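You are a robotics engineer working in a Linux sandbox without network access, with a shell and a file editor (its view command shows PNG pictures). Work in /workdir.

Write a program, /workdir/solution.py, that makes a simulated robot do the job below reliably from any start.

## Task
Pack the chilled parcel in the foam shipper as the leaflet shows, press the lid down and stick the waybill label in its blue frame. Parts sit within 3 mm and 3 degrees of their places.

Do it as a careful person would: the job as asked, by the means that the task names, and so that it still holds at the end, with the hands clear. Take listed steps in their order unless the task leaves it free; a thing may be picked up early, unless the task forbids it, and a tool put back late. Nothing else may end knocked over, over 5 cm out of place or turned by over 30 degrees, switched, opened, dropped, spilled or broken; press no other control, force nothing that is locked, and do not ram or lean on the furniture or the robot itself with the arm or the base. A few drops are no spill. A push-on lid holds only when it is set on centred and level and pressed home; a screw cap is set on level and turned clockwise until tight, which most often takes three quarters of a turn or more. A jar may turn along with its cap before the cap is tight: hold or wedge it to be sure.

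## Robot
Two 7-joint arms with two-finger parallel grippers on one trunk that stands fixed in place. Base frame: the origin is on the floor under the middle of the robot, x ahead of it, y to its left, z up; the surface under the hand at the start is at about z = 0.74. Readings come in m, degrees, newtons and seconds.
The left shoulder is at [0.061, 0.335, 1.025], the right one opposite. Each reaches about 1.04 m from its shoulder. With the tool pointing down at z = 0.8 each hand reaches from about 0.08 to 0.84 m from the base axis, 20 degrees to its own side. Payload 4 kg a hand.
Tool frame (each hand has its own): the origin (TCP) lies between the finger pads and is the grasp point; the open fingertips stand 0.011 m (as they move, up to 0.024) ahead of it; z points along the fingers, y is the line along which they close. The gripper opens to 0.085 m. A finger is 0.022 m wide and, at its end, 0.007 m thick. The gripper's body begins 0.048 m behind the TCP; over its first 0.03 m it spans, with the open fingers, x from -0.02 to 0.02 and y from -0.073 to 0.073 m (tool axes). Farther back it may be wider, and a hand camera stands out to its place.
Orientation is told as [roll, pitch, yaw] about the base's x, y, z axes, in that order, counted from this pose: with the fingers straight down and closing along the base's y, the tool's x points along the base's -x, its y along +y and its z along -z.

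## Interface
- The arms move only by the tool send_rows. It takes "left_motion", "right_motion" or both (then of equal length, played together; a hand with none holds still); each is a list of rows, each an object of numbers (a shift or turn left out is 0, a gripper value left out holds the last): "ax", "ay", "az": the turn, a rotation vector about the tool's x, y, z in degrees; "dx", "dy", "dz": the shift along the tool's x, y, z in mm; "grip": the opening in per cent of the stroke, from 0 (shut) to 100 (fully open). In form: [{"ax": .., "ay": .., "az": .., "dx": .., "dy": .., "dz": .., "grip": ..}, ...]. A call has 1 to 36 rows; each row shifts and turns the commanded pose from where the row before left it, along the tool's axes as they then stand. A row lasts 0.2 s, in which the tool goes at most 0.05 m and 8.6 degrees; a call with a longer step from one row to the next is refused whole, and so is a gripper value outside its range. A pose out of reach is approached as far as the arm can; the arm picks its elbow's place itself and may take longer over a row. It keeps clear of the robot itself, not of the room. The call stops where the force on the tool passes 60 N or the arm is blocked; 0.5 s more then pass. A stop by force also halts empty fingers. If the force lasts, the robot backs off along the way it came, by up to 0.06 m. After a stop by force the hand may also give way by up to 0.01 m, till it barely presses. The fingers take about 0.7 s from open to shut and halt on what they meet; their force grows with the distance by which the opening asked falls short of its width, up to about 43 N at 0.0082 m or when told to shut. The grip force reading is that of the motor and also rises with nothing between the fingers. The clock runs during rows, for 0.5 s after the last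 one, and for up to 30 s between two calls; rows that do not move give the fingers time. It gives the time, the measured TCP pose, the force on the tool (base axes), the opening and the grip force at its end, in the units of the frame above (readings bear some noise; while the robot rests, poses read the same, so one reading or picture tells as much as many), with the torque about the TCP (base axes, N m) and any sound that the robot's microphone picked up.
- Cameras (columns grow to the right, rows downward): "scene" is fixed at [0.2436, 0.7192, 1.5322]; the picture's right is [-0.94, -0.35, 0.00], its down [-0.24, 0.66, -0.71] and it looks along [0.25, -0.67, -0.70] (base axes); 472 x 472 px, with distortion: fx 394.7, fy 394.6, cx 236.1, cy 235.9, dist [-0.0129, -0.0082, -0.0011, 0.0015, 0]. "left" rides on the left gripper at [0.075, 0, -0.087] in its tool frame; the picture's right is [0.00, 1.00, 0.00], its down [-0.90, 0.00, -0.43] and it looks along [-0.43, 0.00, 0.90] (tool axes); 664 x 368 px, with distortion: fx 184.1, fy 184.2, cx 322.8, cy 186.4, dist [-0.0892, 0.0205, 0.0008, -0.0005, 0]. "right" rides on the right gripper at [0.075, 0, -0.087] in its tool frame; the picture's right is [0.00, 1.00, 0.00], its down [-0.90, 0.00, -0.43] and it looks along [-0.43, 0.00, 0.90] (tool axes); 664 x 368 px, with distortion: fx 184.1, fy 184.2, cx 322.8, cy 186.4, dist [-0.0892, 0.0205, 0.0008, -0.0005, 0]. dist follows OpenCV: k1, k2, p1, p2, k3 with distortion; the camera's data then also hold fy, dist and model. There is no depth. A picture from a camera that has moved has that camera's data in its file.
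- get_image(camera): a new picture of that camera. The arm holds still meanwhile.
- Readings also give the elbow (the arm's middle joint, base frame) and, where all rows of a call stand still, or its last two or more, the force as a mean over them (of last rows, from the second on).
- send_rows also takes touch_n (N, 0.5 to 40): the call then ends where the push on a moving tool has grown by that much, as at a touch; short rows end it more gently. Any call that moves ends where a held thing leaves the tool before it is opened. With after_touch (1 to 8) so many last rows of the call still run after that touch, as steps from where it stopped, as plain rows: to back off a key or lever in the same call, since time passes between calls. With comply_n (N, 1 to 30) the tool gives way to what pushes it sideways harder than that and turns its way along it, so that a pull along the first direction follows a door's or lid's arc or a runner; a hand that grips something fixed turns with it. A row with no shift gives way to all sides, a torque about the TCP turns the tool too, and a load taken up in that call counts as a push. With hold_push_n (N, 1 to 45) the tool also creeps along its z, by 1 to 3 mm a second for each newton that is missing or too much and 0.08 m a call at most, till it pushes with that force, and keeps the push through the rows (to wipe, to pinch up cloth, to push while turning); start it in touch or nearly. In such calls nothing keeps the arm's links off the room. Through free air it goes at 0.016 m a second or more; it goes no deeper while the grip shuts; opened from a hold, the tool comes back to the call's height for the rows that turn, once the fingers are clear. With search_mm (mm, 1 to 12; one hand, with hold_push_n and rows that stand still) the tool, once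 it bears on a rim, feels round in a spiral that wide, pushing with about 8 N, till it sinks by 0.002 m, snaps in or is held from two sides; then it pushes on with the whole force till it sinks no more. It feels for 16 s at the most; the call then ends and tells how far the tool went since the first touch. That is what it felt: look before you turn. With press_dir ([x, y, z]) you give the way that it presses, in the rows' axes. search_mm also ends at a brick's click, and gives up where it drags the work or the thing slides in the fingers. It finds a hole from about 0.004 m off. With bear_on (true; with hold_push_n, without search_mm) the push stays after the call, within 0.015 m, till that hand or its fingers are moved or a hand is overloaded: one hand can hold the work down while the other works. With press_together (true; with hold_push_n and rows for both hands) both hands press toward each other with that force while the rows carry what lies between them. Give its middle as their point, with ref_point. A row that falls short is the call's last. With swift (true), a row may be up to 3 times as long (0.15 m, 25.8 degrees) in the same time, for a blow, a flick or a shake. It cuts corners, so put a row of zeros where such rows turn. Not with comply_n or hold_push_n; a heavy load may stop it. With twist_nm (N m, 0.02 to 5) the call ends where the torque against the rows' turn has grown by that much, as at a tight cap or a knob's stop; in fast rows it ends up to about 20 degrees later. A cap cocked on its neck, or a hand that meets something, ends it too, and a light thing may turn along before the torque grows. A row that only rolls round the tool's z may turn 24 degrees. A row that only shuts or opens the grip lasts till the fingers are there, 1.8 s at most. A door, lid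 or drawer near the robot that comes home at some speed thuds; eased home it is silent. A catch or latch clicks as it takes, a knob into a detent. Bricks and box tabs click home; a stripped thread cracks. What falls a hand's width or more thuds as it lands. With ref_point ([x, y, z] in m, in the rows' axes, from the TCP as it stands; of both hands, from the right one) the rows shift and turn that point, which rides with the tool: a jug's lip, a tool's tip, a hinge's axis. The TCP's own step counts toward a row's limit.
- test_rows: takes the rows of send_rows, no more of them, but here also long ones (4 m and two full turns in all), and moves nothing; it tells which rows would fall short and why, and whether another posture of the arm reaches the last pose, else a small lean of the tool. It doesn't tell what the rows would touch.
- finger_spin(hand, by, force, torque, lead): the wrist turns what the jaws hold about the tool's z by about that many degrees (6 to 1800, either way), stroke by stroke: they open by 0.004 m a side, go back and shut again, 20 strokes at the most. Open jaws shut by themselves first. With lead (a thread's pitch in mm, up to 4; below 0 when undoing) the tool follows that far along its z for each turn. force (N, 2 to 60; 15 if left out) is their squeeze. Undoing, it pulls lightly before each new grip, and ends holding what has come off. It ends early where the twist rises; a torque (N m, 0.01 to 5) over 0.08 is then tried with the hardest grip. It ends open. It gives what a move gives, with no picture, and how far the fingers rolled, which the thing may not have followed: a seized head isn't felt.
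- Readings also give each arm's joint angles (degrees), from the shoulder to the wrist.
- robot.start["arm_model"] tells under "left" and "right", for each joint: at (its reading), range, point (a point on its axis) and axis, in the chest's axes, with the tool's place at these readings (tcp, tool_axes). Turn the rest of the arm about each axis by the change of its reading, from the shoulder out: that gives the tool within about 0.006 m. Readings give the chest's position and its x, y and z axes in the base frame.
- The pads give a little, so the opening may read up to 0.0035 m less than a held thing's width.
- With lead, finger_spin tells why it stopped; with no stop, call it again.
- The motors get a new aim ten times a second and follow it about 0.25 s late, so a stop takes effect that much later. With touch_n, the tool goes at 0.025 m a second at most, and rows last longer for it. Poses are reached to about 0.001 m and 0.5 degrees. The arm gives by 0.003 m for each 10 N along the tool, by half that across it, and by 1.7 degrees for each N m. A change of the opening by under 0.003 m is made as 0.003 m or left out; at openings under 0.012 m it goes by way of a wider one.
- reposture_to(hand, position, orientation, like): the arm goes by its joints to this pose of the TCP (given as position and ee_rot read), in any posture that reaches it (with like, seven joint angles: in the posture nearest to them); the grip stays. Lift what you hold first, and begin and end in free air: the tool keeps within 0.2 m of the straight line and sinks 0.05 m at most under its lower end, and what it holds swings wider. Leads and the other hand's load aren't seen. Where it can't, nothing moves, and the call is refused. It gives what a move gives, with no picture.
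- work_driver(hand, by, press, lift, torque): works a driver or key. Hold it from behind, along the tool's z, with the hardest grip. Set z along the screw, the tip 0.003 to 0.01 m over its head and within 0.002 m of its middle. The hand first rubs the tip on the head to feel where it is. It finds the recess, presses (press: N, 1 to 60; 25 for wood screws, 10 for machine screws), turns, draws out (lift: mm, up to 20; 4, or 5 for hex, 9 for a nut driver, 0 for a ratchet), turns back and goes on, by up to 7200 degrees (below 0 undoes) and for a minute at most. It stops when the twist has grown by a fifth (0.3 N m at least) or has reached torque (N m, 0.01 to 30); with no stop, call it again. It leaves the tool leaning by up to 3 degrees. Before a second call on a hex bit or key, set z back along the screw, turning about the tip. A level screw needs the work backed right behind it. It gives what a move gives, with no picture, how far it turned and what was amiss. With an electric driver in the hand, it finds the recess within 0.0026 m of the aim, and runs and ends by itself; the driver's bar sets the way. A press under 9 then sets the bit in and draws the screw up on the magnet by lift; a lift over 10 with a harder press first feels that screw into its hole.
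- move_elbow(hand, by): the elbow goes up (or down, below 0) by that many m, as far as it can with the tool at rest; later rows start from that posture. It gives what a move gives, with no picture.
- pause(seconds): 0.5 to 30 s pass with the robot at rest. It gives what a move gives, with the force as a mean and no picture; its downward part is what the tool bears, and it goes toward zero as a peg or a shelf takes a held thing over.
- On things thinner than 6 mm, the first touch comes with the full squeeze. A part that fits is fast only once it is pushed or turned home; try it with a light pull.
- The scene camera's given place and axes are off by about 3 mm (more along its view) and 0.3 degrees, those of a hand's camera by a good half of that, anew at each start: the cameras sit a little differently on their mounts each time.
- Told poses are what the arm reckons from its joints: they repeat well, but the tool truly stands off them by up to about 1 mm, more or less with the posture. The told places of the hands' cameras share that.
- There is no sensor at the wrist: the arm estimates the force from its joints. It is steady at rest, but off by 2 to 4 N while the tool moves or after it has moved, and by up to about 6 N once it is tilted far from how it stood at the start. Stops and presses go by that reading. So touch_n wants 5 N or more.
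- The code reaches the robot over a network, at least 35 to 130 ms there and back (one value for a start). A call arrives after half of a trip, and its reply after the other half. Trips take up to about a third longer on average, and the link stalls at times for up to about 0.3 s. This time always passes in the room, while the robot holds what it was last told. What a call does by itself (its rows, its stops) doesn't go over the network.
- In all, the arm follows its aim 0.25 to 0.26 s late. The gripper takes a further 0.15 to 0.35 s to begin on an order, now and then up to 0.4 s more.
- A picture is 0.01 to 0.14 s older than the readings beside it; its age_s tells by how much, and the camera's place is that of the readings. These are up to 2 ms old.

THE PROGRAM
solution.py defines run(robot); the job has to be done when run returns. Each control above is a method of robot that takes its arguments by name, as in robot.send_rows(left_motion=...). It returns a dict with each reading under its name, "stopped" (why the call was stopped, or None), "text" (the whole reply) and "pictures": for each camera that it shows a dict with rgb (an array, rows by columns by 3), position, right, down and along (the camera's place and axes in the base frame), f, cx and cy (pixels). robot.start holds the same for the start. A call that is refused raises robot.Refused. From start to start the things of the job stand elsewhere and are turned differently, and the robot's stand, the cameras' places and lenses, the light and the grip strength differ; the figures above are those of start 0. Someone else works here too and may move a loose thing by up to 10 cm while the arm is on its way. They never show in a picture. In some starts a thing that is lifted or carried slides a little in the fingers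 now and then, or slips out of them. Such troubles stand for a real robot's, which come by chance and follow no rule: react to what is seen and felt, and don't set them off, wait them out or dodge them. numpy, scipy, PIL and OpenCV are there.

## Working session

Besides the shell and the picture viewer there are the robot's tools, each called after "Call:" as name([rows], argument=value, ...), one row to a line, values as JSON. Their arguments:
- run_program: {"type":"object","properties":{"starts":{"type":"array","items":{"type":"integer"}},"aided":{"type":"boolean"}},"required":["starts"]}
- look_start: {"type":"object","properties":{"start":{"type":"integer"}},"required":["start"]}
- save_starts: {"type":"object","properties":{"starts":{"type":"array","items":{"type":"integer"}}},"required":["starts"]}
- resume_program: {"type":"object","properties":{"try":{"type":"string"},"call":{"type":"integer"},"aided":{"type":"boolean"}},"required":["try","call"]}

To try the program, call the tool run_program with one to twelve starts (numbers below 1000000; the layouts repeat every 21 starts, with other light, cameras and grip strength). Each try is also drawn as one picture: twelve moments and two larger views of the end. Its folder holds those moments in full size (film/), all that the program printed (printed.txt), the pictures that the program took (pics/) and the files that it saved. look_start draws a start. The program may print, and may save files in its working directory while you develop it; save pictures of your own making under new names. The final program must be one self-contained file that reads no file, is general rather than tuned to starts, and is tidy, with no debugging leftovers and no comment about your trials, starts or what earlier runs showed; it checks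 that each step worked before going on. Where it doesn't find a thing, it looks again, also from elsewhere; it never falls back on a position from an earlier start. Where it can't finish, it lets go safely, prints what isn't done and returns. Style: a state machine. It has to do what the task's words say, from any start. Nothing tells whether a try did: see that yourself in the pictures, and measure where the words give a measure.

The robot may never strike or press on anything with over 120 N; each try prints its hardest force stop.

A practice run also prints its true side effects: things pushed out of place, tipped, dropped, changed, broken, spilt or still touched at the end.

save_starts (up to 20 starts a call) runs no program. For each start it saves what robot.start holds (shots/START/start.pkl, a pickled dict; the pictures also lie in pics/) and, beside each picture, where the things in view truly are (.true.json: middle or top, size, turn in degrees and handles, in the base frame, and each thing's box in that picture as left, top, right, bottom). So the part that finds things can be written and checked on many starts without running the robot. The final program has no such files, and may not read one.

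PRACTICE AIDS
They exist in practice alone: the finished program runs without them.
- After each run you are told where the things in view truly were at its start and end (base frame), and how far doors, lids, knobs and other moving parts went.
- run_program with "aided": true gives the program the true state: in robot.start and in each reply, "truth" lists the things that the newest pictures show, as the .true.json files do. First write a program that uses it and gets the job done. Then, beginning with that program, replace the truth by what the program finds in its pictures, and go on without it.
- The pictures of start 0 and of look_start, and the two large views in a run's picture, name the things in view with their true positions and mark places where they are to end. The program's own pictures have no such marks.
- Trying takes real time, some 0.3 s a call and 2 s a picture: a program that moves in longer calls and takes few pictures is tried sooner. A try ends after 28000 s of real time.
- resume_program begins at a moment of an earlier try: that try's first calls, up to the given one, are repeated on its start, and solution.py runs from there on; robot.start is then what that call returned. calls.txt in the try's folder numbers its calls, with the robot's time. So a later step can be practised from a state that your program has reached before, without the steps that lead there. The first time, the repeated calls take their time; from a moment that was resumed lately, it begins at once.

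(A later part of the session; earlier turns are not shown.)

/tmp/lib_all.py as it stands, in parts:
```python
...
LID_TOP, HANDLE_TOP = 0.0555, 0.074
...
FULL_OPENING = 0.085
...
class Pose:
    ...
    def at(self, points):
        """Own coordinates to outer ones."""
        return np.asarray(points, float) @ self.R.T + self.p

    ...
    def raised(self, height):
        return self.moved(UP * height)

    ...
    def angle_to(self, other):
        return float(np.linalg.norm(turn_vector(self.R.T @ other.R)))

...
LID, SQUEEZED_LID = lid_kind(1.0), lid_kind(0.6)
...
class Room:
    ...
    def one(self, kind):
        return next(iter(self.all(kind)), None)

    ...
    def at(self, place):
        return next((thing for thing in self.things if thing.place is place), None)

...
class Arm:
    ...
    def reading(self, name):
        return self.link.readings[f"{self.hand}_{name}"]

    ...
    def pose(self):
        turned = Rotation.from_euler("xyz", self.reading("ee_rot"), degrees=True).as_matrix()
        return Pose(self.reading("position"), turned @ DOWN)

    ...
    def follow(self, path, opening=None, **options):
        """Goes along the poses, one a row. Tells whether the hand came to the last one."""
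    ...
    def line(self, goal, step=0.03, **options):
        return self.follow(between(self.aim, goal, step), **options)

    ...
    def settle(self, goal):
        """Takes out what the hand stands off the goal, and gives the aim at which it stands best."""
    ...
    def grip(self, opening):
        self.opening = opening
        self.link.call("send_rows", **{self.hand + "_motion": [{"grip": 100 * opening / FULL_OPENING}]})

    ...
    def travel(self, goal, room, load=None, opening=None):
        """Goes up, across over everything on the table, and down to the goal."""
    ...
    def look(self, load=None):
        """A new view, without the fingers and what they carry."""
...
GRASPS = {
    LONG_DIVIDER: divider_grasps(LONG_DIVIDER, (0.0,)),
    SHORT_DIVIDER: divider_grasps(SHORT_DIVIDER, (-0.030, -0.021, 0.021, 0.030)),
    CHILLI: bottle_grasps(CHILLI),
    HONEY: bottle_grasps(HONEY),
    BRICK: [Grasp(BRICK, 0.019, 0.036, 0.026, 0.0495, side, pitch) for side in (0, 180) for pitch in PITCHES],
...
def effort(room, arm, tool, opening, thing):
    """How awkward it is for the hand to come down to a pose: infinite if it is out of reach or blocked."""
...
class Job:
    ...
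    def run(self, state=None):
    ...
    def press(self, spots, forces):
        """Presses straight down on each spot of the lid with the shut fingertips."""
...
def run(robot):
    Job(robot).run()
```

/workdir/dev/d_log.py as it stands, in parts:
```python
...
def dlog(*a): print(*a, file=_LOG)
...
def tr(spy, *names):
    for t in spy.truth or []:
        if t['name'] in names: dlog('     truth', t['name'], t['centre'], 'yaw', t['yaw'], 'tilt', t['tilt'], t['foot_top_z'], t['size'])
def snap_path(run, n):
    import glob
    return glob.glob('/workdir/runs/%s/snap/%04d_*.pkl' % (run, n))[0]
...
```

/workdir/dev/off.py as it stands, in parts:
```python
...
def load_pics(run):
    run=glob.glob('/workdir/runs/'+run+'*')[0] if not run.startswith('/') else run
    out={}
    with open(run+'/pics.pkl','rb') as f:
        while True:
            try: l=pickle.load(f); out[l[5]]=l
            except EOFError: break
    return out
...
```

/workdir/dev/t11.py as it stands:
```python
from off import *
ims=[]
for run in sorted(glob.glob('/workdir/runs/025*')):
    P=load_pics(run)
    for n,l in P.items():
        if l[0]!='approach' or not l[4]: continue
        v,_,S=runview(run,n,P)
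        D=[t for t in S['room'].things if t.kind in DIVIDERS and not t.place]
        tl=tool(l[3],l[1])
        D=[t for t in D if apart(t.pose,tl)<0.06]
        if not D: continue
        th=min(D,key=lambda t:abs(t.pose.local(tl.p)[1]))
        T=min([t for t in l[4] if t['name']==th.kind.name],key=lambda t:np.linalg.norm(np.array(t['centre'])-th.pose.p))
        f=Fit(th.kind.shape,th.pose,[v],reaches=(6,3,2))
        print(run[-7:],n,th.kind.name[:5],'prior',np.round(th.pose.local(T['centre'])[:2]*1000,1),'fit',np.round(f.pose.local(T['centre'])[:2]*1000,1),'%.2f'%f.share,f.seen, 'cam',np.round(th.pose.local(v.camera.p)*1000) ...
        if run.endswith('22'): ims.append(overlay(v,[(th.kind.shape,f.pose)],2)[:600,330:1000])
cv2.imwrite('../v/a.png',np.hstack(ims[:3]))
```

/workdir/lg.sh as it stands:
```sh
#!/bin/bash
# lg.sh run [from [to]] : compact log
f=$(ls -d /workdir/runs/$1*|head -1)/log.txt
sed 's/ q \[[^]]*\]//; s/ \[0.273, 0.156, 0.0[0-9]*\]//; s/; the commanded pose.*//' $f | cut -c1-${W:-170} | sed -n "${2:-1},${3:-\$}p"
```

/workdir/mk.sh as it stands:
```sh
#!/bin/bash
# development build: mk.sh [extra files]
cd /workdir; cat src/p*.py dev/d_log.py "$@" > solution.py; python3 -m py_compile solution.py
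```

```bash
cd /workdir/dev && sed -i "s#^def load_snap(run,n=10\*\*9):\n##" off.py && python3 - <<'EOF'
import re
s=open('off.py').read()
s=s.replace("    run=glob.glob('/workdir/runs/'+run+'*')[0]\n    fs=","    run=glob.glob('/workdir/runs/'+run+'*')[0] if not run.startswith('/') else run\n    fs=")
open('off.py','w').write(s)
EOF
python3 t11.py; cd ..; grep -n "== set_lid" runs/025_start33/log.txt; W=210 ./lg.sh 025_start33 | awk '/== set_lid/{f=1} f' | grep -v "send_ . n[0-9] \[.*F \[.*\] w 0.0 43" | head -90
```

```text
start21 45 long  prior [-0.2 -1. ] fit [ 0.1 -0.2] 0.94 89 cam [ 53.  15. 186.]
start21 61 short prior [ 0.1 -0.4] fit [-0.4  0. ] 0.95 64 cam [ 44.   0. 171.]
start21 77 short prior [ 0.  -0.7] fit [-0.3 -0.3] 0.94 64 cam [ 44.   6. 171.]
start22 43 long  prior [-0.6 -0.5] fit [-0.5  0.3] 0.83 86 cam [-55.  16. 189.]
start22 60 short prior [-0.4  0.1] fit [-0.3  0.1] 0.92 64 cam [-46.   0. 175.]
start22 76 short prior [-0.6  0. ] fit [-0.5  0.1] 0.98 64 cam [-25.  -0. 189.]
start22 117 short prior [-2.8 -2.1] fit [-5.4 -0. ] 0.89 64 cam [-46.   6. 174.]
start27 48 long  prior [-0.7 -0. ] fit [-0.7  0.1] 0.91 87 cam [ 52.  21. 184.]
start27 66 short prior [-0.3 -0. ] fit [-1.1  0.8] 0.94 64 cam [ 41.  -1. 171.]
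start27 89 short prior [-0.5  0.1] fit [-1.2  0.7] 0.91 64 cam [ 45.  19. 170.]
start30 45 long  prior [-0.9  0.1] fit [-0.1  0.3] 0.83 86 cam [ 54.  15. 188.]
start30 61 short prior [-0.9  0.1] fit [-0.6  0.4] 0.92 64 cam [ 45.   0. 173.]
start30 77 short prior [-1.2  0. ] fit [-0.3  0.4] 0.98 64 cam [ 25.   1. 189.]
start31 45 long  prior [-0.1  0.4] fit [0.1 1.3] 0.93 82 cam [ 52.  14. 187.]
start32 46 long  prior [ 0.2 -0.7] fit [ 0.4 -0.3] 0.82 85 cam [ 55.  14. 188.]
start32 63 short prior [-0.5 -0.3] fit [-0.2 -0.1] 0.94 64 cam [104.  -1. 174.]
start32 81 short prior [-0.4 -0.5] fit [-0.  -0.1] 0.95 64 cam [ 46.   6. 172.]
start33 43 long  prior [-1.4 -1.1] fit [-1. -0.] 0.94 82 cam [-54.  14. 190.]
start33 62 short prior [-1.1 -0.8] fit [-0.6 -0.8] 0.98 64 cam [ 21.   2. 190.]
start33 81 short prior [-1.3 -0.4] fit [-0.9 -0.1] 0.98 64 cam [-23.  -2. 191.]
start35 45 long  prior [ 0.8 -2.1] fit [ 0.7 -0.5] 0.91 88 cam [ 53.  23. 185.]
start35 61 short prior [-0.1 -1.8] fit [0.7 0.1] 0.83 64 cam [ 44.   7. 171.]
start35 77 short prior [ 0.4 -1.8] fit [ 0.5 -0.2] 0.88 64 cam [ 43.  14. 170.]
start37 45 long  prior [-0.6 -0.5] fit [-0.5 -0.1] 0.87 86 cam [ 53.   8. 190.]
start37 61 short prior [-0.5 -0.2] fit [-0.6 -0.2] 0.95 64 cam [ 45.   0. 174.]
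start37 80 short prior [-0.6 -0.5] fit [-0.8 -0.3] 0.95 64 cam [ 45.  -1. 173.]
start39 45 long  prior [-0.3 -1.1] fit [ 1.  -1.1] 0.95 82 cam [ 53.  15. 189.]
start39 63 short prior [-0.6 -0.8] fit [ 0.2 -0.6] 1.00 64 cam [ 44.   1. 176.]
start39 79 short prior [-0.1 -0.8] fit [ 0.5 -0.9] 0.83 64 cam [ 46.   7. 175.]
start40 45 long  prior [ 0.3 -1.1] fit [ 0.4 -0.8] 0.95 78 cam [ 28.  26. 194.]
start40 61 short prior [-0.3 -0.7] fit [ 0.1 -0.4] 1.00 64 cam [ 22.  -0. 186.]
start40 77 short prior [ 0.  -0.9] fit [-0.1 -0.8] 1.00 64 cam [ 22.  22. 185.]
443:== set_lid #291 t450.1 
== set_lid #291 t450.1 
  #292 t452.1 send_ l n6 [0.4039, 0.045, 0.9432] F [1.4, 0.0, 0.6] w 0.0424 24.5 
  #293 t453.8 send_ l n5 [0.4034, 0.0454, 0.9283] F [0.8, -0.5, 1.3] w 0.0424 24.8 
  #294 t455.2 send_ l n4 [0.4035, 0.045, 0.9211] F [1.4, -0.5, 1.7] w 0.0424 24.2 
== let_go #294 t455.2 
  #295 t456.9 send_ l n1 [0.4035, 0.045, 0.9212] F [1.4, -0.6, 2.1] w 0.0852 0.1 
  #296 t458.5 send_ l n5 [0.4038, 0.0447, 0.9283] F [0.4, -0.8, 1.4] w 0.0852 0.0 
  #297 t459.4 send_ l n1 [0.4039, 0.0446, 0.9285] F [0.3, -0.8, 1.4] w 0.0852 0.0 
== inspect_lid #297 t459.4 
  #298 t460.8 send_ l n4 [0.4747, 0.0298, 0.9499] F [0.6, 0.6, 1.4] w 0.0852 0.0 
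  #299 pic left | true-believed box [1.1, 0.9, -0.0] yaw -0.6 tilt 0 | shipper [-0.2, -0.6] -0.6
     fit[inspect_lid] share 0.97 n263 shift [-1.3, 0.2, -0.7] turn 0.2
     fit[sight_shipper] share 1.00 n263 shift [-0.9, 0.2, 0.0] turn 0.2
== choose #299 t460.8 
== press_lid #299 t460.8 
  #301 t463.0 send_ l n3 [0.5036, 0.0231, 0.9036] F [0.9, 0.0, 1.0] w 0.0 22.2 
  #302 t464.8 send_ l n6 [0.5024, 0.0232, 0.876] F [0.6, 0.8, 1.4] w 0.0 22.3 
  #303 t467.4 send_ l n10 [0.5047, 0.0213, 0.8619] F [-3.8, 3.4, 34.6] w 0.0 19.0 
  #304 t469.1 send_ l n5 [0.5029, 0.0229, 0.8885] F [1.5, -0.5, -0.4] w 0.0 22.0 
  #305 t470.7 send_ l n5 [0.5622, 0.0109, 0.8755] F [1.1, -0.5, 2.4] w 0.0 22.6 
  #306 t473.3 send_ l n10 [0.5641, 0.0095, 0.8671] F [-0.2, 1.3, 17.8] w 0.0 18.5 
  #307 t474.8 send_ l n4 [0.5621, 0.0101, 0.897] F [0.2, -0.4, 0.4] w 0.0 22.2 
  #308 t477.0 send_ l n8 [0.444, 0.0373, 0.8759] F [0.7, 0.3, 1.3] w 0.0 22.3 
  #309 t479.6 send_ l n10 [0.4455, 0.0359, 0.8635] F [-1.3, 2.2, 18.0] w 0.0 18.9 
  #310 t481.3 send_ l n5 [0.4444, 0.0372, 0.9007] F [0.2, -0.2, -0.2] w 0.0 21.9 
== inspect_lid #310 t481.3 
  #311 t482.5 send_ l n3 [0.475, 0.031, 0.95] F [0.3, 0.0, -0.2] w 0.0852 0.1 
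  #312 pic left | label-lid [281.0, -275.0, -16.0] yaw -2.0 tilt 0 z [0.815, 0.816] lid tilt 0
     fit[inspect_lid] share 0.95 n265 shift [0.4, 0.1, -0.8] turn 0.3
     fit[sight_shipper] share 1.00 n265 shift [0.9, 0.1, 0.0] turn 0.0
== choose #312 t482.5 
== sight_label #312 t482.5 
  #314 t485.9 send_ l n11 [0.4213, 0.4501, 1.0202] F [1.0, 0.3, 1.4] w 0.0852 0.1 
  #316 t488.9 send_ r n11 [0.6979, -0.225, 0.875] F [-0.1, 0.5, -1.2] w 0.0852 0.0 
  #317 pic right | label-lid [281.0, -275.0, -16.0] yaw -2.0 tilt 0 z [0.815, 0.816] lid tilt 0
== pinch_label #317 t488.9 
  #319 t495.7 send_ r n25 [0.6867, -0.2234, 0.8216] F [-1.8, -0.8, 1.5] w 0.028 0.1 
  #320 t497.7 send_ r n6 [0.7157, -0.2312, 0.8218] F [-2.2, -1.7, 0.1] w 0.028 0.0 
  #321 t499.2 send_ r n1 [0.7171, -0.2322, 0.8269] F [-3.2, -1.3, 4.9] w 0.0004 21.3 
  #322 t501.4 send_ r n8 [0.7157, -0.2318, 0.8522] F [-1.4, -0.5, -0.7] w 0.0004 21.7 
  #323 t504.3 send_ r n11 [0.687, -0.2234, 0.9913] F [-0.8, -1.3, -0.3] w 0.0004 21.9 
== lay_label #323 t504.3 
  #325 t506.7 send_ r n8 [0.5148, 0.0215, 1.0244] F [-2.2, -1.3, 1.6] w 0.0004 20.9 
  #327 t511.7 send_ l n21 [0.6039, 0.1284, 0.909] F [0.3, -0.1, 0.1] w 0.0852 0.1 
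  #328 pic left | label-lid [57.5, -0.4, 139.0] yaw 1.0 tilt 55 z [0.919, 1.021] lid tilt 0
     fit[sight_shipper] share 0.91 n312 shift [0.3, -0.3, 0.0] turn 0.1
  #329 t516.4 send_ r n19 [0.4475, 0.0355, 0.882] F [1.2, -0.7, 1.2] w 0.0004 21.9 
  #330 pic left | label-lid [8.5, -1.2, 33.0] yaw 1.0 tilt 0 z [0.85, 0.878] lid tilt 0
     fit[sight_shipper] share 0.76 n312 shift [-0.3, 0.0, 0.0] turn 0.0
label 0.9808261394500732 [ 3.6 -0.6  0. ] 0.0
  #331 pic right | label-lid [8.2, -0.2, 33.0] yaw 1.0 tilt 0 z [0.85, 0.878] lid tilt 0
own 0.9551874399185181 [ 2.4 -0.4  0. ] 0.2
  #332 t520.9 send_ r n17 [0.5158, 0.0213, 1.0] F [-2.4, -1.9, -1.6] w 0.0004 20.5 
  #333 t525.2 send_ r n18 [0.4452, 0.0363, 0.8856] F [2.5, -4.3, 6.6] w 0.0008 21.9 
  #334 pic left | label-lid [8.2, -0.2, 31.0] yaw 0.0 tilt 2 z [0.851, 0.881] lid tilt 2
     fit[sight_shipper] share 0.54 n312 shift [-0.6, -1.0, 0.0] turn 0.4
label 0.9684748649597168 [ 2.6 -1.6  0. ] -0.2
  #335 pic right | label-lid [8.2, -0.2, 31.0] yaw 0.0 tilt 2 z [0.851, 0.881] lid tilt 2
own 0.9216639995574951 [ 4.6 -1.6  0. ] 0.0
  #336 t529.7 send_ r n17 [0.5117, 0.0238, 0.9955] F [-0.6, -1.2, -0.9] w 0.0004 21.5 
  #337 t533.9 send_ r n18 [0.4417, 0.0401, 0.8873] F [-2.8, -2.0, 12.6] w 0.0004 21.3 
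  #338 pic left | label-lid [10.4, -0.7, 29.0] yaw 0.0 tilt 6 z [0.844, 0.883] lid tilt 8
     fit[sight_shipper] share 0.37 n312 shift [1.5, 1.8, 0.0] turn 0.8
label 0.9480210542678833 [-2.6  3.6  0. ] 0.2
  #339 pic right | label-lid [10.2, 0.2, 29.0] yaw 0.0 tilt 7 z [0.844, 0.882] lid tilt 8
own 0.7447057962417603 [-12.6   5.1   0. ] 0.2
  #340 t538.4 send_ r n17 [0.5091, 0.0261, 0.9958] F [-1.4, -1.3, 0.6] w 0.0004 21.3 
  #341 t542.6 send_ r n18 [0.4422, 0.0366, 0.8843] F [-0.9, -1.6, 4.5] w 0.0004 21.2 
  #342 pic left | label-lid [5.3, -0.9, 31.0] yaw 0.0 tilt 2 z [0.849, 0.879] lid tilt 2
     fit[sight_shipper] share 0.58 n312 shift [0.0, -0.2, 0.0] turn 0.3
label 0.9792978763580322 [-0.4  0.4  0. ] -0.5
  #343 pic right | label-lid [5.3, -0.9, 31.0] yaw 0.0 tilt 2 z [0.849, 0.88] lid tilt 2
own 0.9165891408920288 [-3.6  0.6  0. ] -0.2
== release_label #343 t542.6 
  #344 t544.9 send_ r n1 [0.4416, 0.0368, 0.8843] F [-1.1, 0.5, 2.2] w 0.0116 0.1 
  #345 t547.6 send_ r n10 [0.4124, 0.0425, 0.9077] F [-1.1, -1.1, -0.5] w 0.012 0.1 
  #346 t549.0 send_ r n4 [0.4123, 0.0419, 0.9684] F [-0.4, -1.1, -1.2] w 0.012 0.0 
  #347 pic left | label-lid [-48.1, -0.3, 74.0] yaw 0.0 tilt 54 z [0.859, 0.959] lid tilt 2
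label 0.08801204711198807 [-18.1 -18.9   0. ] 0.2
== choose #347 t549.0 
== press_label #347 t549.0 
  #349 t554.0 send_ r n17 [0.4208, -0.4508, 1.0187] F [-0.7, -1.5, -0.6] w 0.0852 0.0 
  #351 t556.5 send_ l n8 [0.5049, 0.0231, 0.9047] F [1.5, 1.2, 0.2] w 0.0 23.5 
  #352 t558.3 send_ l n6 [0.5052, 0.0233, 0.8763] F [1.2, 0.1, 2.3] w 0.0 23.1 
  #353 t561.0 send_ l n10 [0.5055, 0.0233, 0.8651] F [0.2, 0.3, 9.5] w 0.0 19.3 
  #354 t562.4 send_ l n4 [0.5049, 0.0236, 0.9038] F [2.0, -0.4, -0.1] w 0.0 23.4 
  #355 t564.2 send_ l n6 [0.5117, 0.0567, 0.8758] F [1.0, -0.8, 2.1] w 0.0 23.4 
  #356 t566.9 send_ l n10 [0.5122, 0.0563, 0.8651] F [0.8, 0.4, 9.8] w 0.0 18.6 
  #357 t568.3 send_ l n4 [0.5113, 0.0572, 0.9049] F [1.9, -0.6, -0.1] w 0.0 23.0 
  #358 t570.4 send_ l n7 [0.4974, -0.0104, 0.8758] F [0.7, -1.2, 2.5] w 0.0 23.5 
```

```bash
cd /workdir/dev && cat > t12.py <<'EOF'
from off import *
P=load_pics('025_start33')
for n,l in P.items():
    if n>=285:
        N={t['name']:t for t in l[4] or []}
        print(n,l[0],l[1],*[(k[5:],N[k]['centre'],N[k]['yaw'],N[k]['tilt'],N[k]['foot_top_z']) for k in ('foam shipper','foam lid') if k in N])
EOF
python3 t12.py; ls ../runs/025_start33; cat ../runs/025_start33/printed.txt | tail; sed -n 325,345p ../runs/025_start33/calls.txt | cut -c1-200
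```

```text
285 seek_shipper left ('shipper', [0.504, 0.023, 0.771], -13.0, 0, [0.74, 0.803]) ('lid', [0.478, 0.019, 0.933], 11.0, 10, [0.872, 0.995])
288 seek_shipper left ('shipper', [0.504, 0.023, 0.771], -13.0, 0, [0.74, 0.803]) ('lid', [0.5, 0.05, 0.933], -79.0, 10, [0.872, 0.994])
291 carry left ('shipper', [0.504, 0.023, 0.771], -13.0, 0, [0.74, 0.803]) ('lid', [0.534, 0.16, 0.892], -13.0, 1, [0.854, 0.931])
299 inspect_lid left ('shipper', [0.504, 0.023, 0.771], -13.0, 0, [0.74, 0.803]) ('lid', [0.503, 0.023, 0.831], -13.0, 0, [0.794, 0.868])
312 inspect_lid left ('shipper', [0.505, 0.023, 0.771], -13.0, 0, [0.74, 0.803]) ('lid', [0.504, 0.024, 0.831], -13.0, 0, [0.794, 0.868])
317 sight_label right ('shipper', [0.505, 0.023, 0.771], -13.0, 0, [0.74, 0.803]) ('lid', [0.504, 0.024, 0.831], -13.0, 0, [0.794, 0.868])
328 lay_label left ('shipper', [0.505, 0.023, 0.771], -13.0, 0, [0.74, 0.803]) ('lid', [0.504, 0.024, 0.831], -13.0, 0, [0.794, 0.868])
330 lay_label left ('shipper', [0.505, 0.023, 0.771], -13.0, 0, [0.74, 0.803]) ('lid', [0.504, 0.024, 0.831], -13.0, 0, [0.794, 0.868])
331 lay_label right ('shipper', [0.505, 0.023, 0.771], -13.0, 0, [0.74, 0.803]) ('lid', [0.504, 0.024, 0.831], -13.0, 0, [0.794, 0.868])
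334 lay_label left ('shipper', [0.466, 0.031, 0.771], -13.0, 0, [0.74, 0.803]) ('lid', [0.503, 0.024, 0.835], -13.0, 2, [0.792, 0.877])
335 lay_label right ('shipper', [0.466, 0.031, 0.771], -13.0, 0, [0.74, 0.803]) ('lid', [0.503, 0.024, 0.835], -13.0, 2, [0.792, 0.877])
338 lay_label left ('shipper', [0.466, 0.031, 0.771], -13.0, 0, [0.74, 0.803]) ('lid', [0.496, 0.028, 0.834], -13.0, 8, [0.778, 0.891])
339 lay_label right ('shipper', [0.466, 0.031, 0.771], -13.0, 0, [0.74, 0.803]) ('lid', [0.496, 0.028, 0.834], -13.0, 8, [0.777, 0.891])
342 lay_label left ('shipper', [0.466, 0.031, 0.771], -13.0, 0, [0.74, 0.803]) ('lid', [0.503, 0.024, 0.833], -13.0, 2, [0.791, 0.875])
343 lay_label right ('shipper', [0.466, 0.031, 0.771], -13.0, 0, [0.74, 0.803]) ('lid', [0.503, 0.024, 0.833], -13.0, 2, [0.791, 0.875])
347 release_label left ('shipper', [0.466, 0.031, 0.771], -13.0, 0, [0.74, 0.803]) ('lid', [0.503, 0.023, 0.835], -13.0, 2, [0.792, 0.877])
399 finish left ('shipper', [0.466, 0.031, 0.771], -13.0, 0, [0.74, 0.803]) ('lid', [0.508, 0.023, 0.835], -13.0, 2, [0.792, 0.877])
407 pulltest scene ('shipper', [0.467, 0.032, 0.771], -12.0, 0, [0.74, 0.803]) ('lid', [0.508, 0.024, 0.862], -13.0, 2, [0.82, 0.903])
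408 pulltest left ('shipper', [0.467, 0.032, 0.771], -12.0, 0, [0.74, 0.803]) ('lid', [0.508, 0.024, 0.862], -13.0, 2, [0.82, 0.903])
calls.txt
film
film.png
log.txt
pics
pics.pkl
printed.txt
snap
solution.py
325 506.7 s send_rows
326 506.9 s test_rows
327 511.7 s send_rows
328 511.9 s get_image
329 516.4 s send_rows
330 516.6 s get_image
331 516.8 s get_image
332 520.9 s send_rows
333 525.2 s send_rows
334 525.3 s get_image
335 525.6 s get_image
336 529.7 s send_rows
337 533.9 s send_rows
338 534.0 s get_image
339 534.3 s get_image
340 538.4 s send_rows
341 542.6 s send_rows
342 543.0 s get_image
343 543.2 s get_image
344 544.9 s send_rows
345 547.6 s send_rows
```

```bash
cd /workdir; grep -il "click" runs/*/log.txt; grep -h -i -o "sound.*\|heard.*\|microphone.*" runs/*/log.txt | sort | uniq -c | sort -rn | head; for r in 27 35; do echo; W=200 ./lg.sh 025_start$r | awk '/== set_lid/{f=1} /== sight_label/{f=0} /== pulltest/{f=1} f' | grep -v "fit\[" ; done; cat dev/pull.py
```

```text
      1 heard: thud stopped in row 6 (left hand): the held thing left the tool; the commanded pose is now the measured one
      1 heard: thud

== set_lid #512 t649.8 
  #513 t651.6 send_ l n6 [0.6144, -0.0426, 0.954] F [-1.5, -0.8, -0.2] w 0.04 39.3 
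  #514 t653.2 send_ l n5 [0.614, -0.0432, 0.9389] F [-1.5, 1.2, 1.6] w 0.04 39.1 
  #515 t654.2 send_ l n2 [0.614, -0.0433, 0.939] F [-1.5, 1.2, 1.6] w 0.04 38.9 
  #516 t655.1 send_ l n2 [0.6158, -0.0441, 0.9385] F [-1.5, -1.0, 0.5] w 0.04 39.7 
  #517 t656.1 send_ l n2 [0.6141, -0.044, 0.9383] F [-0.8, -1.0, 0.4] w 0.04 39.4 
  #518 t657.5 send_ l n4 [0.6143, -0.044, 0.9316] F [-1.3, -1.7, 0.9] w 0.04 39.1 
== let_go #518 t657.5 
  #519 t658.9 send_ l n1 [0.6142, -0.0441, 0.9314] F [-1.2, -1.7, 1.3] w 0.0851 0.1 
  #520 t660.4 send_ l n5 [0.6149, -0.0437, 0.9279] F [-0.3, -1.2, 1.0] w 0.0851 0.1 
  #521 t661.2 send_ l n1 [0.6147, -0.0437, 0.9277] F [-0.3, -1.2, 0.9] w 0.0851 0.0 
== inspect_lid #521 t661.2 
  #522 t662.7 send_ l n4 [0.5953, -0.1024, 0.9499] F [-1.0, -2.1, 0.6] w 0.0851 0.2 
  #523 pic left | true-believed box [-2.2, -0.5, 0.0] yaw 0.3 tilt 0 | shipper [0.6, -2.2] 0.3
== choose #523 t662.7 
== press_lid #523 t662.7 
  #525 t666.7 send_ l n14 [0.4211, 0.4505, 1.0197] F [-0.3, -2.0, -0.2] w 0.0851 0.0 
  #527 t669.5 send_ r n10 [0.62, -0.1507, 0.9055] F [-1.9, -0.3, -0.5] w 0.0 29.9 
  #528 t671.3 send_ r n6 [0.6193, -0.1517, 0.8779] F [-0.2, 0.7, 1.6] w 0.0 29.8 
  #529 t673.9 send_ r n10 [0.6216, -0.1504, 0.8621] F [-5.8, -3.9, 34.5] w 0.0 34.8 
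  #530 t675.5 send_ r n5 [0.6198, -0.1509, 0.8869] F [1.0, 0.4, -0.6] w 0.0 29.6 
  #531 t677.0 send_ r n5 [0.6227, -0.2118, 0.8754] F [-0.7, 0.1, 1.3] w 0.0 29.8 
  #532 t679.6 send_ r n10 [0.624, -0.2125, 0.8635] F [-2.2, -1.8, 16.3] w 0.0 34.5 
  #533 t681.2 send_ r n5 [0.6225, -0.212, 0.8997] F [0.3, -1.2, -1.5] w 0.0 29.5 
  #534 t683.1 send_ r n7 [0.6158, -0.0925, 0.8754] F [0.8, 0.6, 1.1] w 0.0 29.3 
  #535 t685.7 send_ r n10 [0.6172, -0.0907, 0.8631] F [-2.6, -0.1, 17.1] w 0.0 35.1 
  #536 t687.3 send_ r n5 [0.6162, -0.0923, 0.8988] F [-0.1, 0.2, -0.7] w 0.0 29.7 
== inspect_lid #536 t687.3 
  #537 t688.6 send_ r n4 [0.5888, -0.1537, 0.95] F [-0.5, 0.7, -0.3] w 0.0851 0.0 
  #538 pic right | label-lid [157.0, -211.0, -16.0] yaw -87.0 tilt 0 z [0.815, 0.816] lid tilt 0
== choose #538 t688.6 
== pulltest
  #622 t840.3 send_ r n16 [0.6197, -0.0513, 0.9126] F [-1.4, 0.8, 2.4] w 0.0851 0.2 
  #623 t842.1 send_ r n6 [0.6201, -0.0511, 0.8724] F [1.4, -0.6, 2.9] w 0.0851 0.0 
  #624 t843.9 send_ r n1 [0.6197, -0.051, 0.8738] F [-2.2, -0.7, 3.7] w 0.068 39.9 
  #625 t844.9 send_ r n2 [0.6199, -0.0509, 0.8738] F [0.3, -0.3, 3.9] w 0.0675 40.2 
  #626 t846.9 send_ r n7 [0.6205, -0.0506, 0.9011] F [0.6, 0.6, -0.9] w 0.0701 45.1 
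  #627 t848.0 send_ r n3 [0.6205, -0.0507, 0.901] F [0.6, 0.5, -0.7] w 0.0701 44.8 
  #628 pic scene | label-lid [0.9, -1.1, 19.0] yaw 0.0 tilt 0 z [0.878, 0.878] lid tilt 0
     truth foam shipper [0.624, -0.152, 0.771] yaw -87.0 tilt 0 [0.74, 0.803]
     truth foam lid [0.625, -0.153, 0.859] yaw -87.0 tilt 0 [0.821, 0.896]
  #629 pic right | label-lid [0.9, -1.1, 19.0] yaw 0.0 tilt 0 z [0.878, 0.878] lid tilt 0
     truth foam shipper [0.624, -0.152, 0.771] yaw -87.0 tilt 0 [0.74, 0.803]
     truth foam lid [0.625, -0.153, 0.859] yaw -87.0 tilt 0 [0.821, 0.896]
  #630 t850.1 send_ r n7 [0.6203, -0.0509, 0.8731] F [-0.8, 0.9, 3.0] w 0.0701 45.1 
  #631 t851.3 send_ r n1 [0.6203, -0.051, 0.873] F [-0.4, 0.4, 1.8] w 0.0851 0.1 
  #632 t852.5 send_ r n3 [0.6203, -0.0511, 0.9333] F [0.4, 0.4, 0.4] w 0.0851 0.0 
== end t852.5

== set_lid #389 t507.2 
  #390 t509.1 send_ l n6 [0.5039, -0.0021, 0.9398] F [0.4, 0.2, -0.3] w 0.041 30.8 
  #391 t510.7 send_ l n5 [0.5043, -0.0025, 0.9249] F [-0.5, -0.2, 2.0] w 0.041 31.2 
  #392 t511.6 send_ l n2 [0.5052, -0.0028, 0.9237] F [-0.2, -0.6, 1.4] w 0.041 31.5 
  #393 t513.0 send_ l n4 [0.5049, -0.0037, 0.9176] F [-0.4, -0.1, 2.0] w 0.041 30.5 
== let_go #393 t513.0 
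  #394 t514.5 send_ l n1 [0.5046, -0.0033, 0.9178] F [0.7, -0.3, 0.9] w 0.0847 0.1 
  #395 t516.1 send_ l n5 [0.5047, -0.0033, 0.9284] F [0.2, -0.2, 0.7] w 0.0847 0.0 
  #396 t516.8 send_ l n1 [0.5045, -0.0032, 0.9282] F [0.1, -0.2, 0.8] w 0.0847 0.1 
== inspect_lid #396 t516.8 
  #397 t518.2 send_ l n4 [0.5022, -0.0727, 0.95] F [0.9, -0.2, 0.5] w 0.0847 0.0 
  #398 pic left | true-believed box [-0.2, -1.1, 0.0] yaw 0.2 tilt 0 | shipper [1.1, -0.2] 0.2
== choose #398 t518.2 
== press_lid #398 t518.2 
  #400 t520.1 send_ l n3 [0.5031, -0.1038, 0.9038] F [1.1, -0.6, 1.0] w 0.0 28.1 
  #401 t521.8 send_ l n6 [0.5032, -0.1039, 0.8759] F [1.2, 0.6, 1.7] w 0.0 27.5 
  #402 t524.4 send_ l n10 [0.5053, -0.1061, 0.8622] F [-4.1, 4.2, 34.0] w 0.0 24.9 
  #403 t525.9 send_ l n5 [0.5038, -0.1043, 0.8837] F [0.7, 1.2, 0.6] w 0.0 28.2 
  #404 t527.5 send_ l n5 [0.5028, -0.1656, 0.8757] F [-0.4, 0.7, 0.8] w 0.0 27.8 
  #405 t530.0 send_ l n10 [0.5038, -0.1671, 0.8635] F [-0.3, 0.7, 16.9] w 0.0 25.4 
  #406 t531.6 send_ l n5 [0.5033, -0.1652, 0.8953] F [1.5, 0.5, -0.4] w 0.0 28.2 
  #407 t533.7 send_ l n8 [0.5053, -0.0451, 0.8753] F [1.0, 0.4, 1.2] w 0.0 28.3 
  #408 t536.3 send_ l n10 [0.5069, -0.0453, 0.8635] F [-0.4, 2.5, 17.7] w 0.0 25.2 
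  #409 t537.8 send_ l n5 [0.5053, -0.0448, 0.8989] F [0.8, 1.0, -0.1] w 0.0 28.0 
== inspect_lid #409 t537.8 
  #410 t539.0 send_ l n3 [0.5047, -0.0753, 0.9497] F [1.1, 0.8, 0.1] w 0.0817 0.0 
  #411 pic left | label-lid [264.0, -287.0, -16.0] yaw -89.0 tilt 0 z [0.815, 0.816] lid tilt 0
== choose #411 t539.0 
== pulltest
  #498 t690.7 send_ l n5 [0.5085, -0.0062, 0.9124] F [0.6, 1.4, 0.5] w 0.0851 0.0 
  #499 t692.4 send_ l n6 [0.5089, -0.0058, 0.8724] F [0.4, 1.4, 0.6] w 0.0851 0.1 
  #500 t694.1 send_ l n1 [0.5086, -0.0062, 0.8733] F [-0.2, 1.2, 3.7] w 0.0688 33.3 
  #501 t695.0 send_ l n2 [0.5086, -0.0063, 0.8733] F [-0.1, 1.3, 4.3] w 0.0688 33.3 
  #502 t697.0 send_ l n7 [0.5086, -0.0058, 0.9006] F [0.5, 0.0, -9.5] w 0.0692 34.4 
  #503 t698.1 send_ l n3 [0.5092, -0.006, 0.9007] F [0.9, 1.5, -8.6] w 0.0692 34.5 
  #504 pic scene | label-lid [-2.0, -0.0, 20.0] yaw 0.0 tilt 7 z [0.858, 0.873] lid tilt 7
     truth foam shipper [0.507, -0.095, 0.787] yaw -91.0 tilt 7 [0.74, 0.834]
     truth foam lid [0.507, -0.103, 0.846] yaw -91.0 tilt 7 [0.794, 0.899]
  #505 pic left | label-lid [-2.0, -0.0, 20.0] yaw 0.0 tilt 7 z [0.858, 0.873] lid tilt 7
     truth foam shipper [0.507, -0.095, 0.787] yaw -91.0 tilt 7 [0.74, 0.834]
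     truth foam lid [0.507, -0.103, 0.846] yaw -91.0 tilt 7 [0.794, 0.899]
  #506 t700.2 send_ l n7 [0.5101, -0.0054, 0.8749] F [1.1, 3.1, -3.1] w 0.0692 34.0 
  #507 t701.8 send_ l n1 [0.5099, -0.0054, 0.8753] F [0.3, -0.4, 0.7] w 0.0847 0.0 
  #508 t702.9 send_ l n3 [0.5074, -0.0084, 0.9305] F [0.7, 0.3, 0.4] w 0.0847 0.0 
== end t702.9
def HOOK(job,spy):
    job.run()
    if not job.label_pressed: return
    spy.state='pulltest'; dlog('== pulltest')
    room=job.room; lid=room.one(LID); arm=job.arms[0]
    gs=[(effort(room,arm,lid.pose@g.tool,0.085,lid)+g.cost+arm.aim.angle_to(lid.pose@g.tool)/90,lid.pose@g.tool) for g in GRASPS[LID]]
    g=min(gs,key=lambda x:x[0])[1]
    arm.travel(g.raised(0.04),room,opening=FULL_OPENING); arm.line(g,0.01); arm.grip(0); arm.follow([arm.aim]); arm.line(g.raised(0.028),0.005); arm.follow([arm.aim]*2)
    spy.get_image(camera='scene'); tr(spy,'foam lid','foam shipper'); arm.look(); tr(spy,'foam lid','foam shipper')
    arm.line(g,0.005); arm.grip(FULL_OPENING); arm.line(g.raised(0.06))
```

```bash
cd /workdir; ls runs/025_start27/snap | tail -8; cat > dev/x13.py <<'EOF'
RESUME=(snap_path('025_start27',538),'choose')
def pull(job,spy,h=0.006,op=0.0):
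    room=job.room; lid=room.one(LID); arm=job.arms[0]
    gs=[(effort(room,arm,lid.pose@g.tool,0.085,lid)+g.cost+arm.aim.angle_to(lid.pose@g.tool)/90,lid.pose@g.tool) for g in GRASPS[LID]]
    g=min(gs,key=lambda x:x[0])[1]
    arm.travel(g.raised(0.04),room,opening=FULL_OPENING); arm.line(g,0.01); arm.settle(g); arm.grip(op); arm.follow([arm.aim]); a=arm.aim
    arm.line(a.raised(h),0.003); arm.follow([arm.aim]*2); dlog('PULL',op,arm.reading('contact_force'),arm.reading('ft_torque'),arm.width,arm.reading('grasp_force'))
    arm.look(); tr(spy,'foam lid','foam shipper')
    arm.line(a,0.003); arm.grip(FULL_OPENING); arm.line(g.raised(0.04))
    return arm.width
def HOOK(job,spy):
    lid=job.room.one(LID)
    job.arms[0].look(); 
    for t in spy.truth: dlog(t)
    pull(job,spy,op=0.067)
    pull(job,spy,op=0.064)
    pull(job,spy)
    for f in (20,35,45):
        job.press(lid.pose.at([(0,0,LID_TOP)]),(f,)); dlog('FORCE',f)
        pull(job,spy,op=0.066)
EOF
./mk.sh dev/x13.py
```

```text
0262_choose.pkl
0280_choose.pkl
0523_choose.pkl
0538_choose.pkl
0541_pinch_label.pkl
0548_lay_label.pkl
0568_choose.pkl
0617_choose.pkl
```

Call:
resume_program(try="025_start27", call=538, aided=true)

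```text
start 27: the program ran to its end; ended at 788 s after 84 calls; force stops 0; side effects: none; picture: runs/027_start27/film.png
truly, at the start (base frame, m): foam shipper middle [0.619, -0.153, 0.771], turned -87.0 degrees; long divider middle [0.813, -0.12, 0.767], turned -90.0 degrees; short divider middle [0.775, -0.12, 0.767], turned -90.0 degrees; short divider middle [0.737, -0.12, 0.767], turned -90.0 degrees; chilli sauce bottle middle [0.399, -0.287, 0.779], turned 169.0 degrees; honey bottle middle [0.464, -0.171, 0.779], turned -19.0 degrees; chilli sauce bottle middle [0.658, -0.412, 0.779], turned 99.0 degrees; chilli sauce bottle middle [0.543, -0.43, 0.779], turned -73.0 degrees; honey bottle middle [0.828, -0.491, 0.779], turned -152.0 degrees; chilli sauce bottle middle [0.361, -0.427, 0.779], turned -17.0 degrees; ice brick middle [0.866, 0.241, 0.774], turned -117.0 degrees; ice brick middle [0.67, 0.292, 0.774], turned -37.0 degrees; ice brick middle [0.742, 0.261, 0.774], turned -73.0 degrees; ice brick middle [0.472, 0.24, 0.774], turned 10.0 degrees; foam lid middle [0.675, 0.131, 0.777], turned 0.0 degrees; waybill label middle [0.778, -0.365, 0.815], turned -84.0 degrees
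truly, at the end (base frame, m): foam shipper middle [0.621, -0.15, 0.771], turned -87.0 degrees; long divider middle [0.621, -0.151, 0.777], turned -87.0 degrees; short divider middle [0.619, -0.12, 0.777], turned -177.0 degrees; short divider middle [0.623, -0.181, 0.777], turned -177.0 degrees; chilli sauce bottle middle [0.656, -0.21, 0.794], turned -158.0 degrees; honey bottle middle [0.652, -0.149, 0.794], turned -43.0 degrees; chilli sauce bottle middle [0.595, -0.213, 0.794], turned 103.0 degrees; chilli sauce bottle middle [0.65, -0.088, 0.794], turned -11.0 degrees; honey bottle middle [0.592, -0.151, 0.794], turned -120.0 degrees; chilli sauce bottle middle [0.588, -0.09, 0.794], turned -11.0 degrees; ice brick middle [0.583, -0.043, 0.789], turned -87.0 degrees; ice brick middle [0.596, -0.258, 0.789], turned -87.0 degrees; ice brick middle [0.658, -0.255, 0.789], turned -87.0 degrees; foam lid middle [0.621, -0.15, 0.831], turned -87.0 degrees; waybill label middle [0.778, -0.365, 0.815], turned -84.0 degrees; post cap middle [0.405, 0.489, 0.747], turned -90.0 degrees
```

```bash
cd /workdir; W=200 ./lg.sh 027 | grep -v "send_\|test"; W=260 ./lg.sh 027 | grep -i "heard\|stopp"
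```

```text
  #539 pic right | label-lid [157.0, -211.0, -16.0] yaw -87.0 tilt 0 z [0.815, 0.816] lid tilt 0
{'name': 'foam shipper', 'centre': [0.621, -0.153, 0.771], 'size':, 'yaw': -87.0, 'tilt': 0, 'foot_top_z': [0.74, 0.803]}
{'name': 'long divider', 'centre': [0.621, -0.154, 0.777], 'size': [0.179, 0.003, 0.044], 'yaw': -87.0, 'tilt': 0, 'foot_top_z': [0.755, 0.799]}
{'name': 'short divider', 'centre': [0.62, -0.123, 0.777], 'size': [0.118, 0.003, 0.044], 'yaw': -177.0, 'tilt': 0, 'foot_top_z': [0.755, 0.799]}
{'name': 'short divider', 'centre': [0.623, -0.184, 0.777], 'size': [0.118, 0.003, 0.044], 'yaw': -177.0, 'tilt': 0, 'foot_top_z': [0.755, 0.799]}
{'name': 'chilli sauce bottle', 'centre': [0.656, -0.214, 0.794], 'size': [0.052, 0.052, 0.078], 'yaw': -158.0, 'tilt': 0, 'foot_top_z': [0.755, 0.833]}
{'name': 'honey bottle', 'centre': [0.652, -0.152, 0.794], 'size': [0.052, 0.052, 0.078], 'yaw': -43.0, 'tilt': 0, 'foot_top_z': [0.755, 0.833]}
{'name': 'chilli sauce bottle', 'centre': [0.594, -0.216, 0.794], 'size': [0.052, 0.052, 0.078], 'yaw': 103.0, 'tilt': 0, 'foot_top_z': [0.755, 0.833]}
{'name': 'chilli sauce bottle', 'centre': [0.65, -0.092, 0.794], 'size': [0.052, 0.052, 0.078], 'yaw': -11.0, 'tilt': 0, 'foot_top_z': [0.755, 0.833]}
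{'name': 'honey bottle', 'centre': [0.592, -0.155, 0.794], 'size': [0.052, 0.052, 0.078], 'yaw': -120.0, 'tilt': 0, 'foot_top_z': [0.755, 0.833]}
{'name': 'chilli sauce bottle', 'centre': [0.588, -0.094, 0.794], 'size': [0.052, 0.052, 0.078], 'yaw': -12.0, 'tilt': 0, 'foot_top_z': [0.755, 0.833]}
{'name': 'ice brick', 'centre': [0.583, -0.046, 0.789], 'size': [0.019, 0.055, 0.068], 'yaw': -87.0, 'tilt': 0, 'foot_top_z': [0.755, 0.823]}
{'name': 'ice brick', 'centre': [0.647, -0.044, 0.789], 'size': [0.019, 0.055, 0.068], 'yaw': -87.0, 'tilt': 0, 'foot_top_z': [0.755, 0.823]}
{'name': 'ice brick', 'centre': [0.596, -0.261, 0.789], 'size': [0.019, 0.055, 0.068], 'yaw': -88.0, 'tilt': 0, 'foot_top_z': [0.755, 0.823]}
{'name': 'ice brick', 'centre': [0.658, -0.259, 0.789], 'size': [0.019, 0.055, 0.068], 'yaw': -87.0, 'tilt': 0, 'foot_top_z': [0.755, 0.823]}
{'name': 'foam lid', 'centre': [0.621, -0.154, 0.831], 'size':, 'yaw': -87.0, 'tilt': 0, 'foot_top_z': [0.794, 0.868]}
{'name': 'waybill label', 'centre': [0.778, -0.365, 0.815], 'size': [0.092, 0.13, 0.0], 'yaw': -84.0, 'tilt': 0, 'foot_top_z': [0.815, 0.816]}
PULL 0.067 [-0.5, 0.5, 1.0] [-0.11, -0.14, 0.06] 0.0685 2.9
  #547 pic right | label-lid [157.0, -212.0, -20.0] yaw -87.0 tilt 0 z [0.815, 0.816] lid tilt 1
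     truth foam shipper [0.621, -0.153, 0.771] yaw -87.0 tilt 0 [0.74, 0.803]
     truth foam lid [0.621, -0.153, 0.835] yaw -87.0 tilt 1 [0.796, 0.873]
PULL 0.064 [-2.2, -3.0, -3.6] [0.09, -0.25, 0.1] 0.0688 19.2
  #558 pic right | label-lid [157.0, -211.0, -20.0] yaw -87.0 tilt 0 z [0.815, 0.816] lid tilt 2
     truth foam shipper [0.621, -0.153, 0.771] yaw -87.0 tilt 0 [0.74, 0.803]
     truth foam lid [0.621, -0.154, 0.835] yaw -87.0 tilt 2 [0.794, 0.876]
PULL 0.0 [0.1, -1.0, -8.5] [0.28, -0.04, 0.01] 0.0691 44.3
  #569 pic right | label-lid [157.0, -213.0, -17.0] yaw -87.0 tilt 0 z [0.815, 0.816] lid tilt 0
     truth foam shipper [0.621, -0.152, 0.772] yaw -87.0 tilt 0 [0.74, 0.805]
     truth foam lid [0.621, -0.152, 0.832] yaw -87.0 tilt 0 [0.794, 0.87]
FORCE 20
PULL 0.066 [0.4, -2.5, -1.2] [0.04, 0.09, -0.1] 0.0691 12.3
  #586 pic right | label-lid [157.0, -213.0, -19.0] yaw -87.0 tilt 0 z [0.815, 0.816] lid tilt 1
     truth foam shipper [0.621, -0.151, 0.771] yaw -87.0 tilt 0 [0.74, 0.803]
     truth foam lid [0.621, -0.152, 0.834] yaw -87.0 tilt 1 [0.794, 0.873]
FORCE 35
PULL 0.066 [0.2, -1.3, -2.0] [-0.18, -0.06, 0.09] 0.0691 11.2
  #602 pic right | label-lid [157.0, -214.0, -19.0] yaw -87.0 tilt 0 z [0.815, 0.816] lid tilt 1
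     truth foam shipper [0.621, -0.15, 0.771] yaw -87.0 tilt 0 [0.74, 0.803]
     truth foam lid [0.621, -0.151, 0.834] yaw -87.0 tilt 1 [0.794, 0.873]
FORCE 45
PULL 0.066 [-0.9, -1.4, -1.7] [-0.16, -0.07, -0.06] 0.0691 11.1
  #619 pic right | label-lid [157.0, -214.0, -19.0] yaw -87.0 tilt 0 z [0.815, 0.816] lid tilt 1
     truth foam shipper [0.621, -0.15, 0.771] yaw -87.0 tilt 0 [0.74, 0.803]
     truth foam lid [0.621, -0.151, 0.834] yaw -87.0 tilt 1 [0.794, 0.873]
== end t788.1
```

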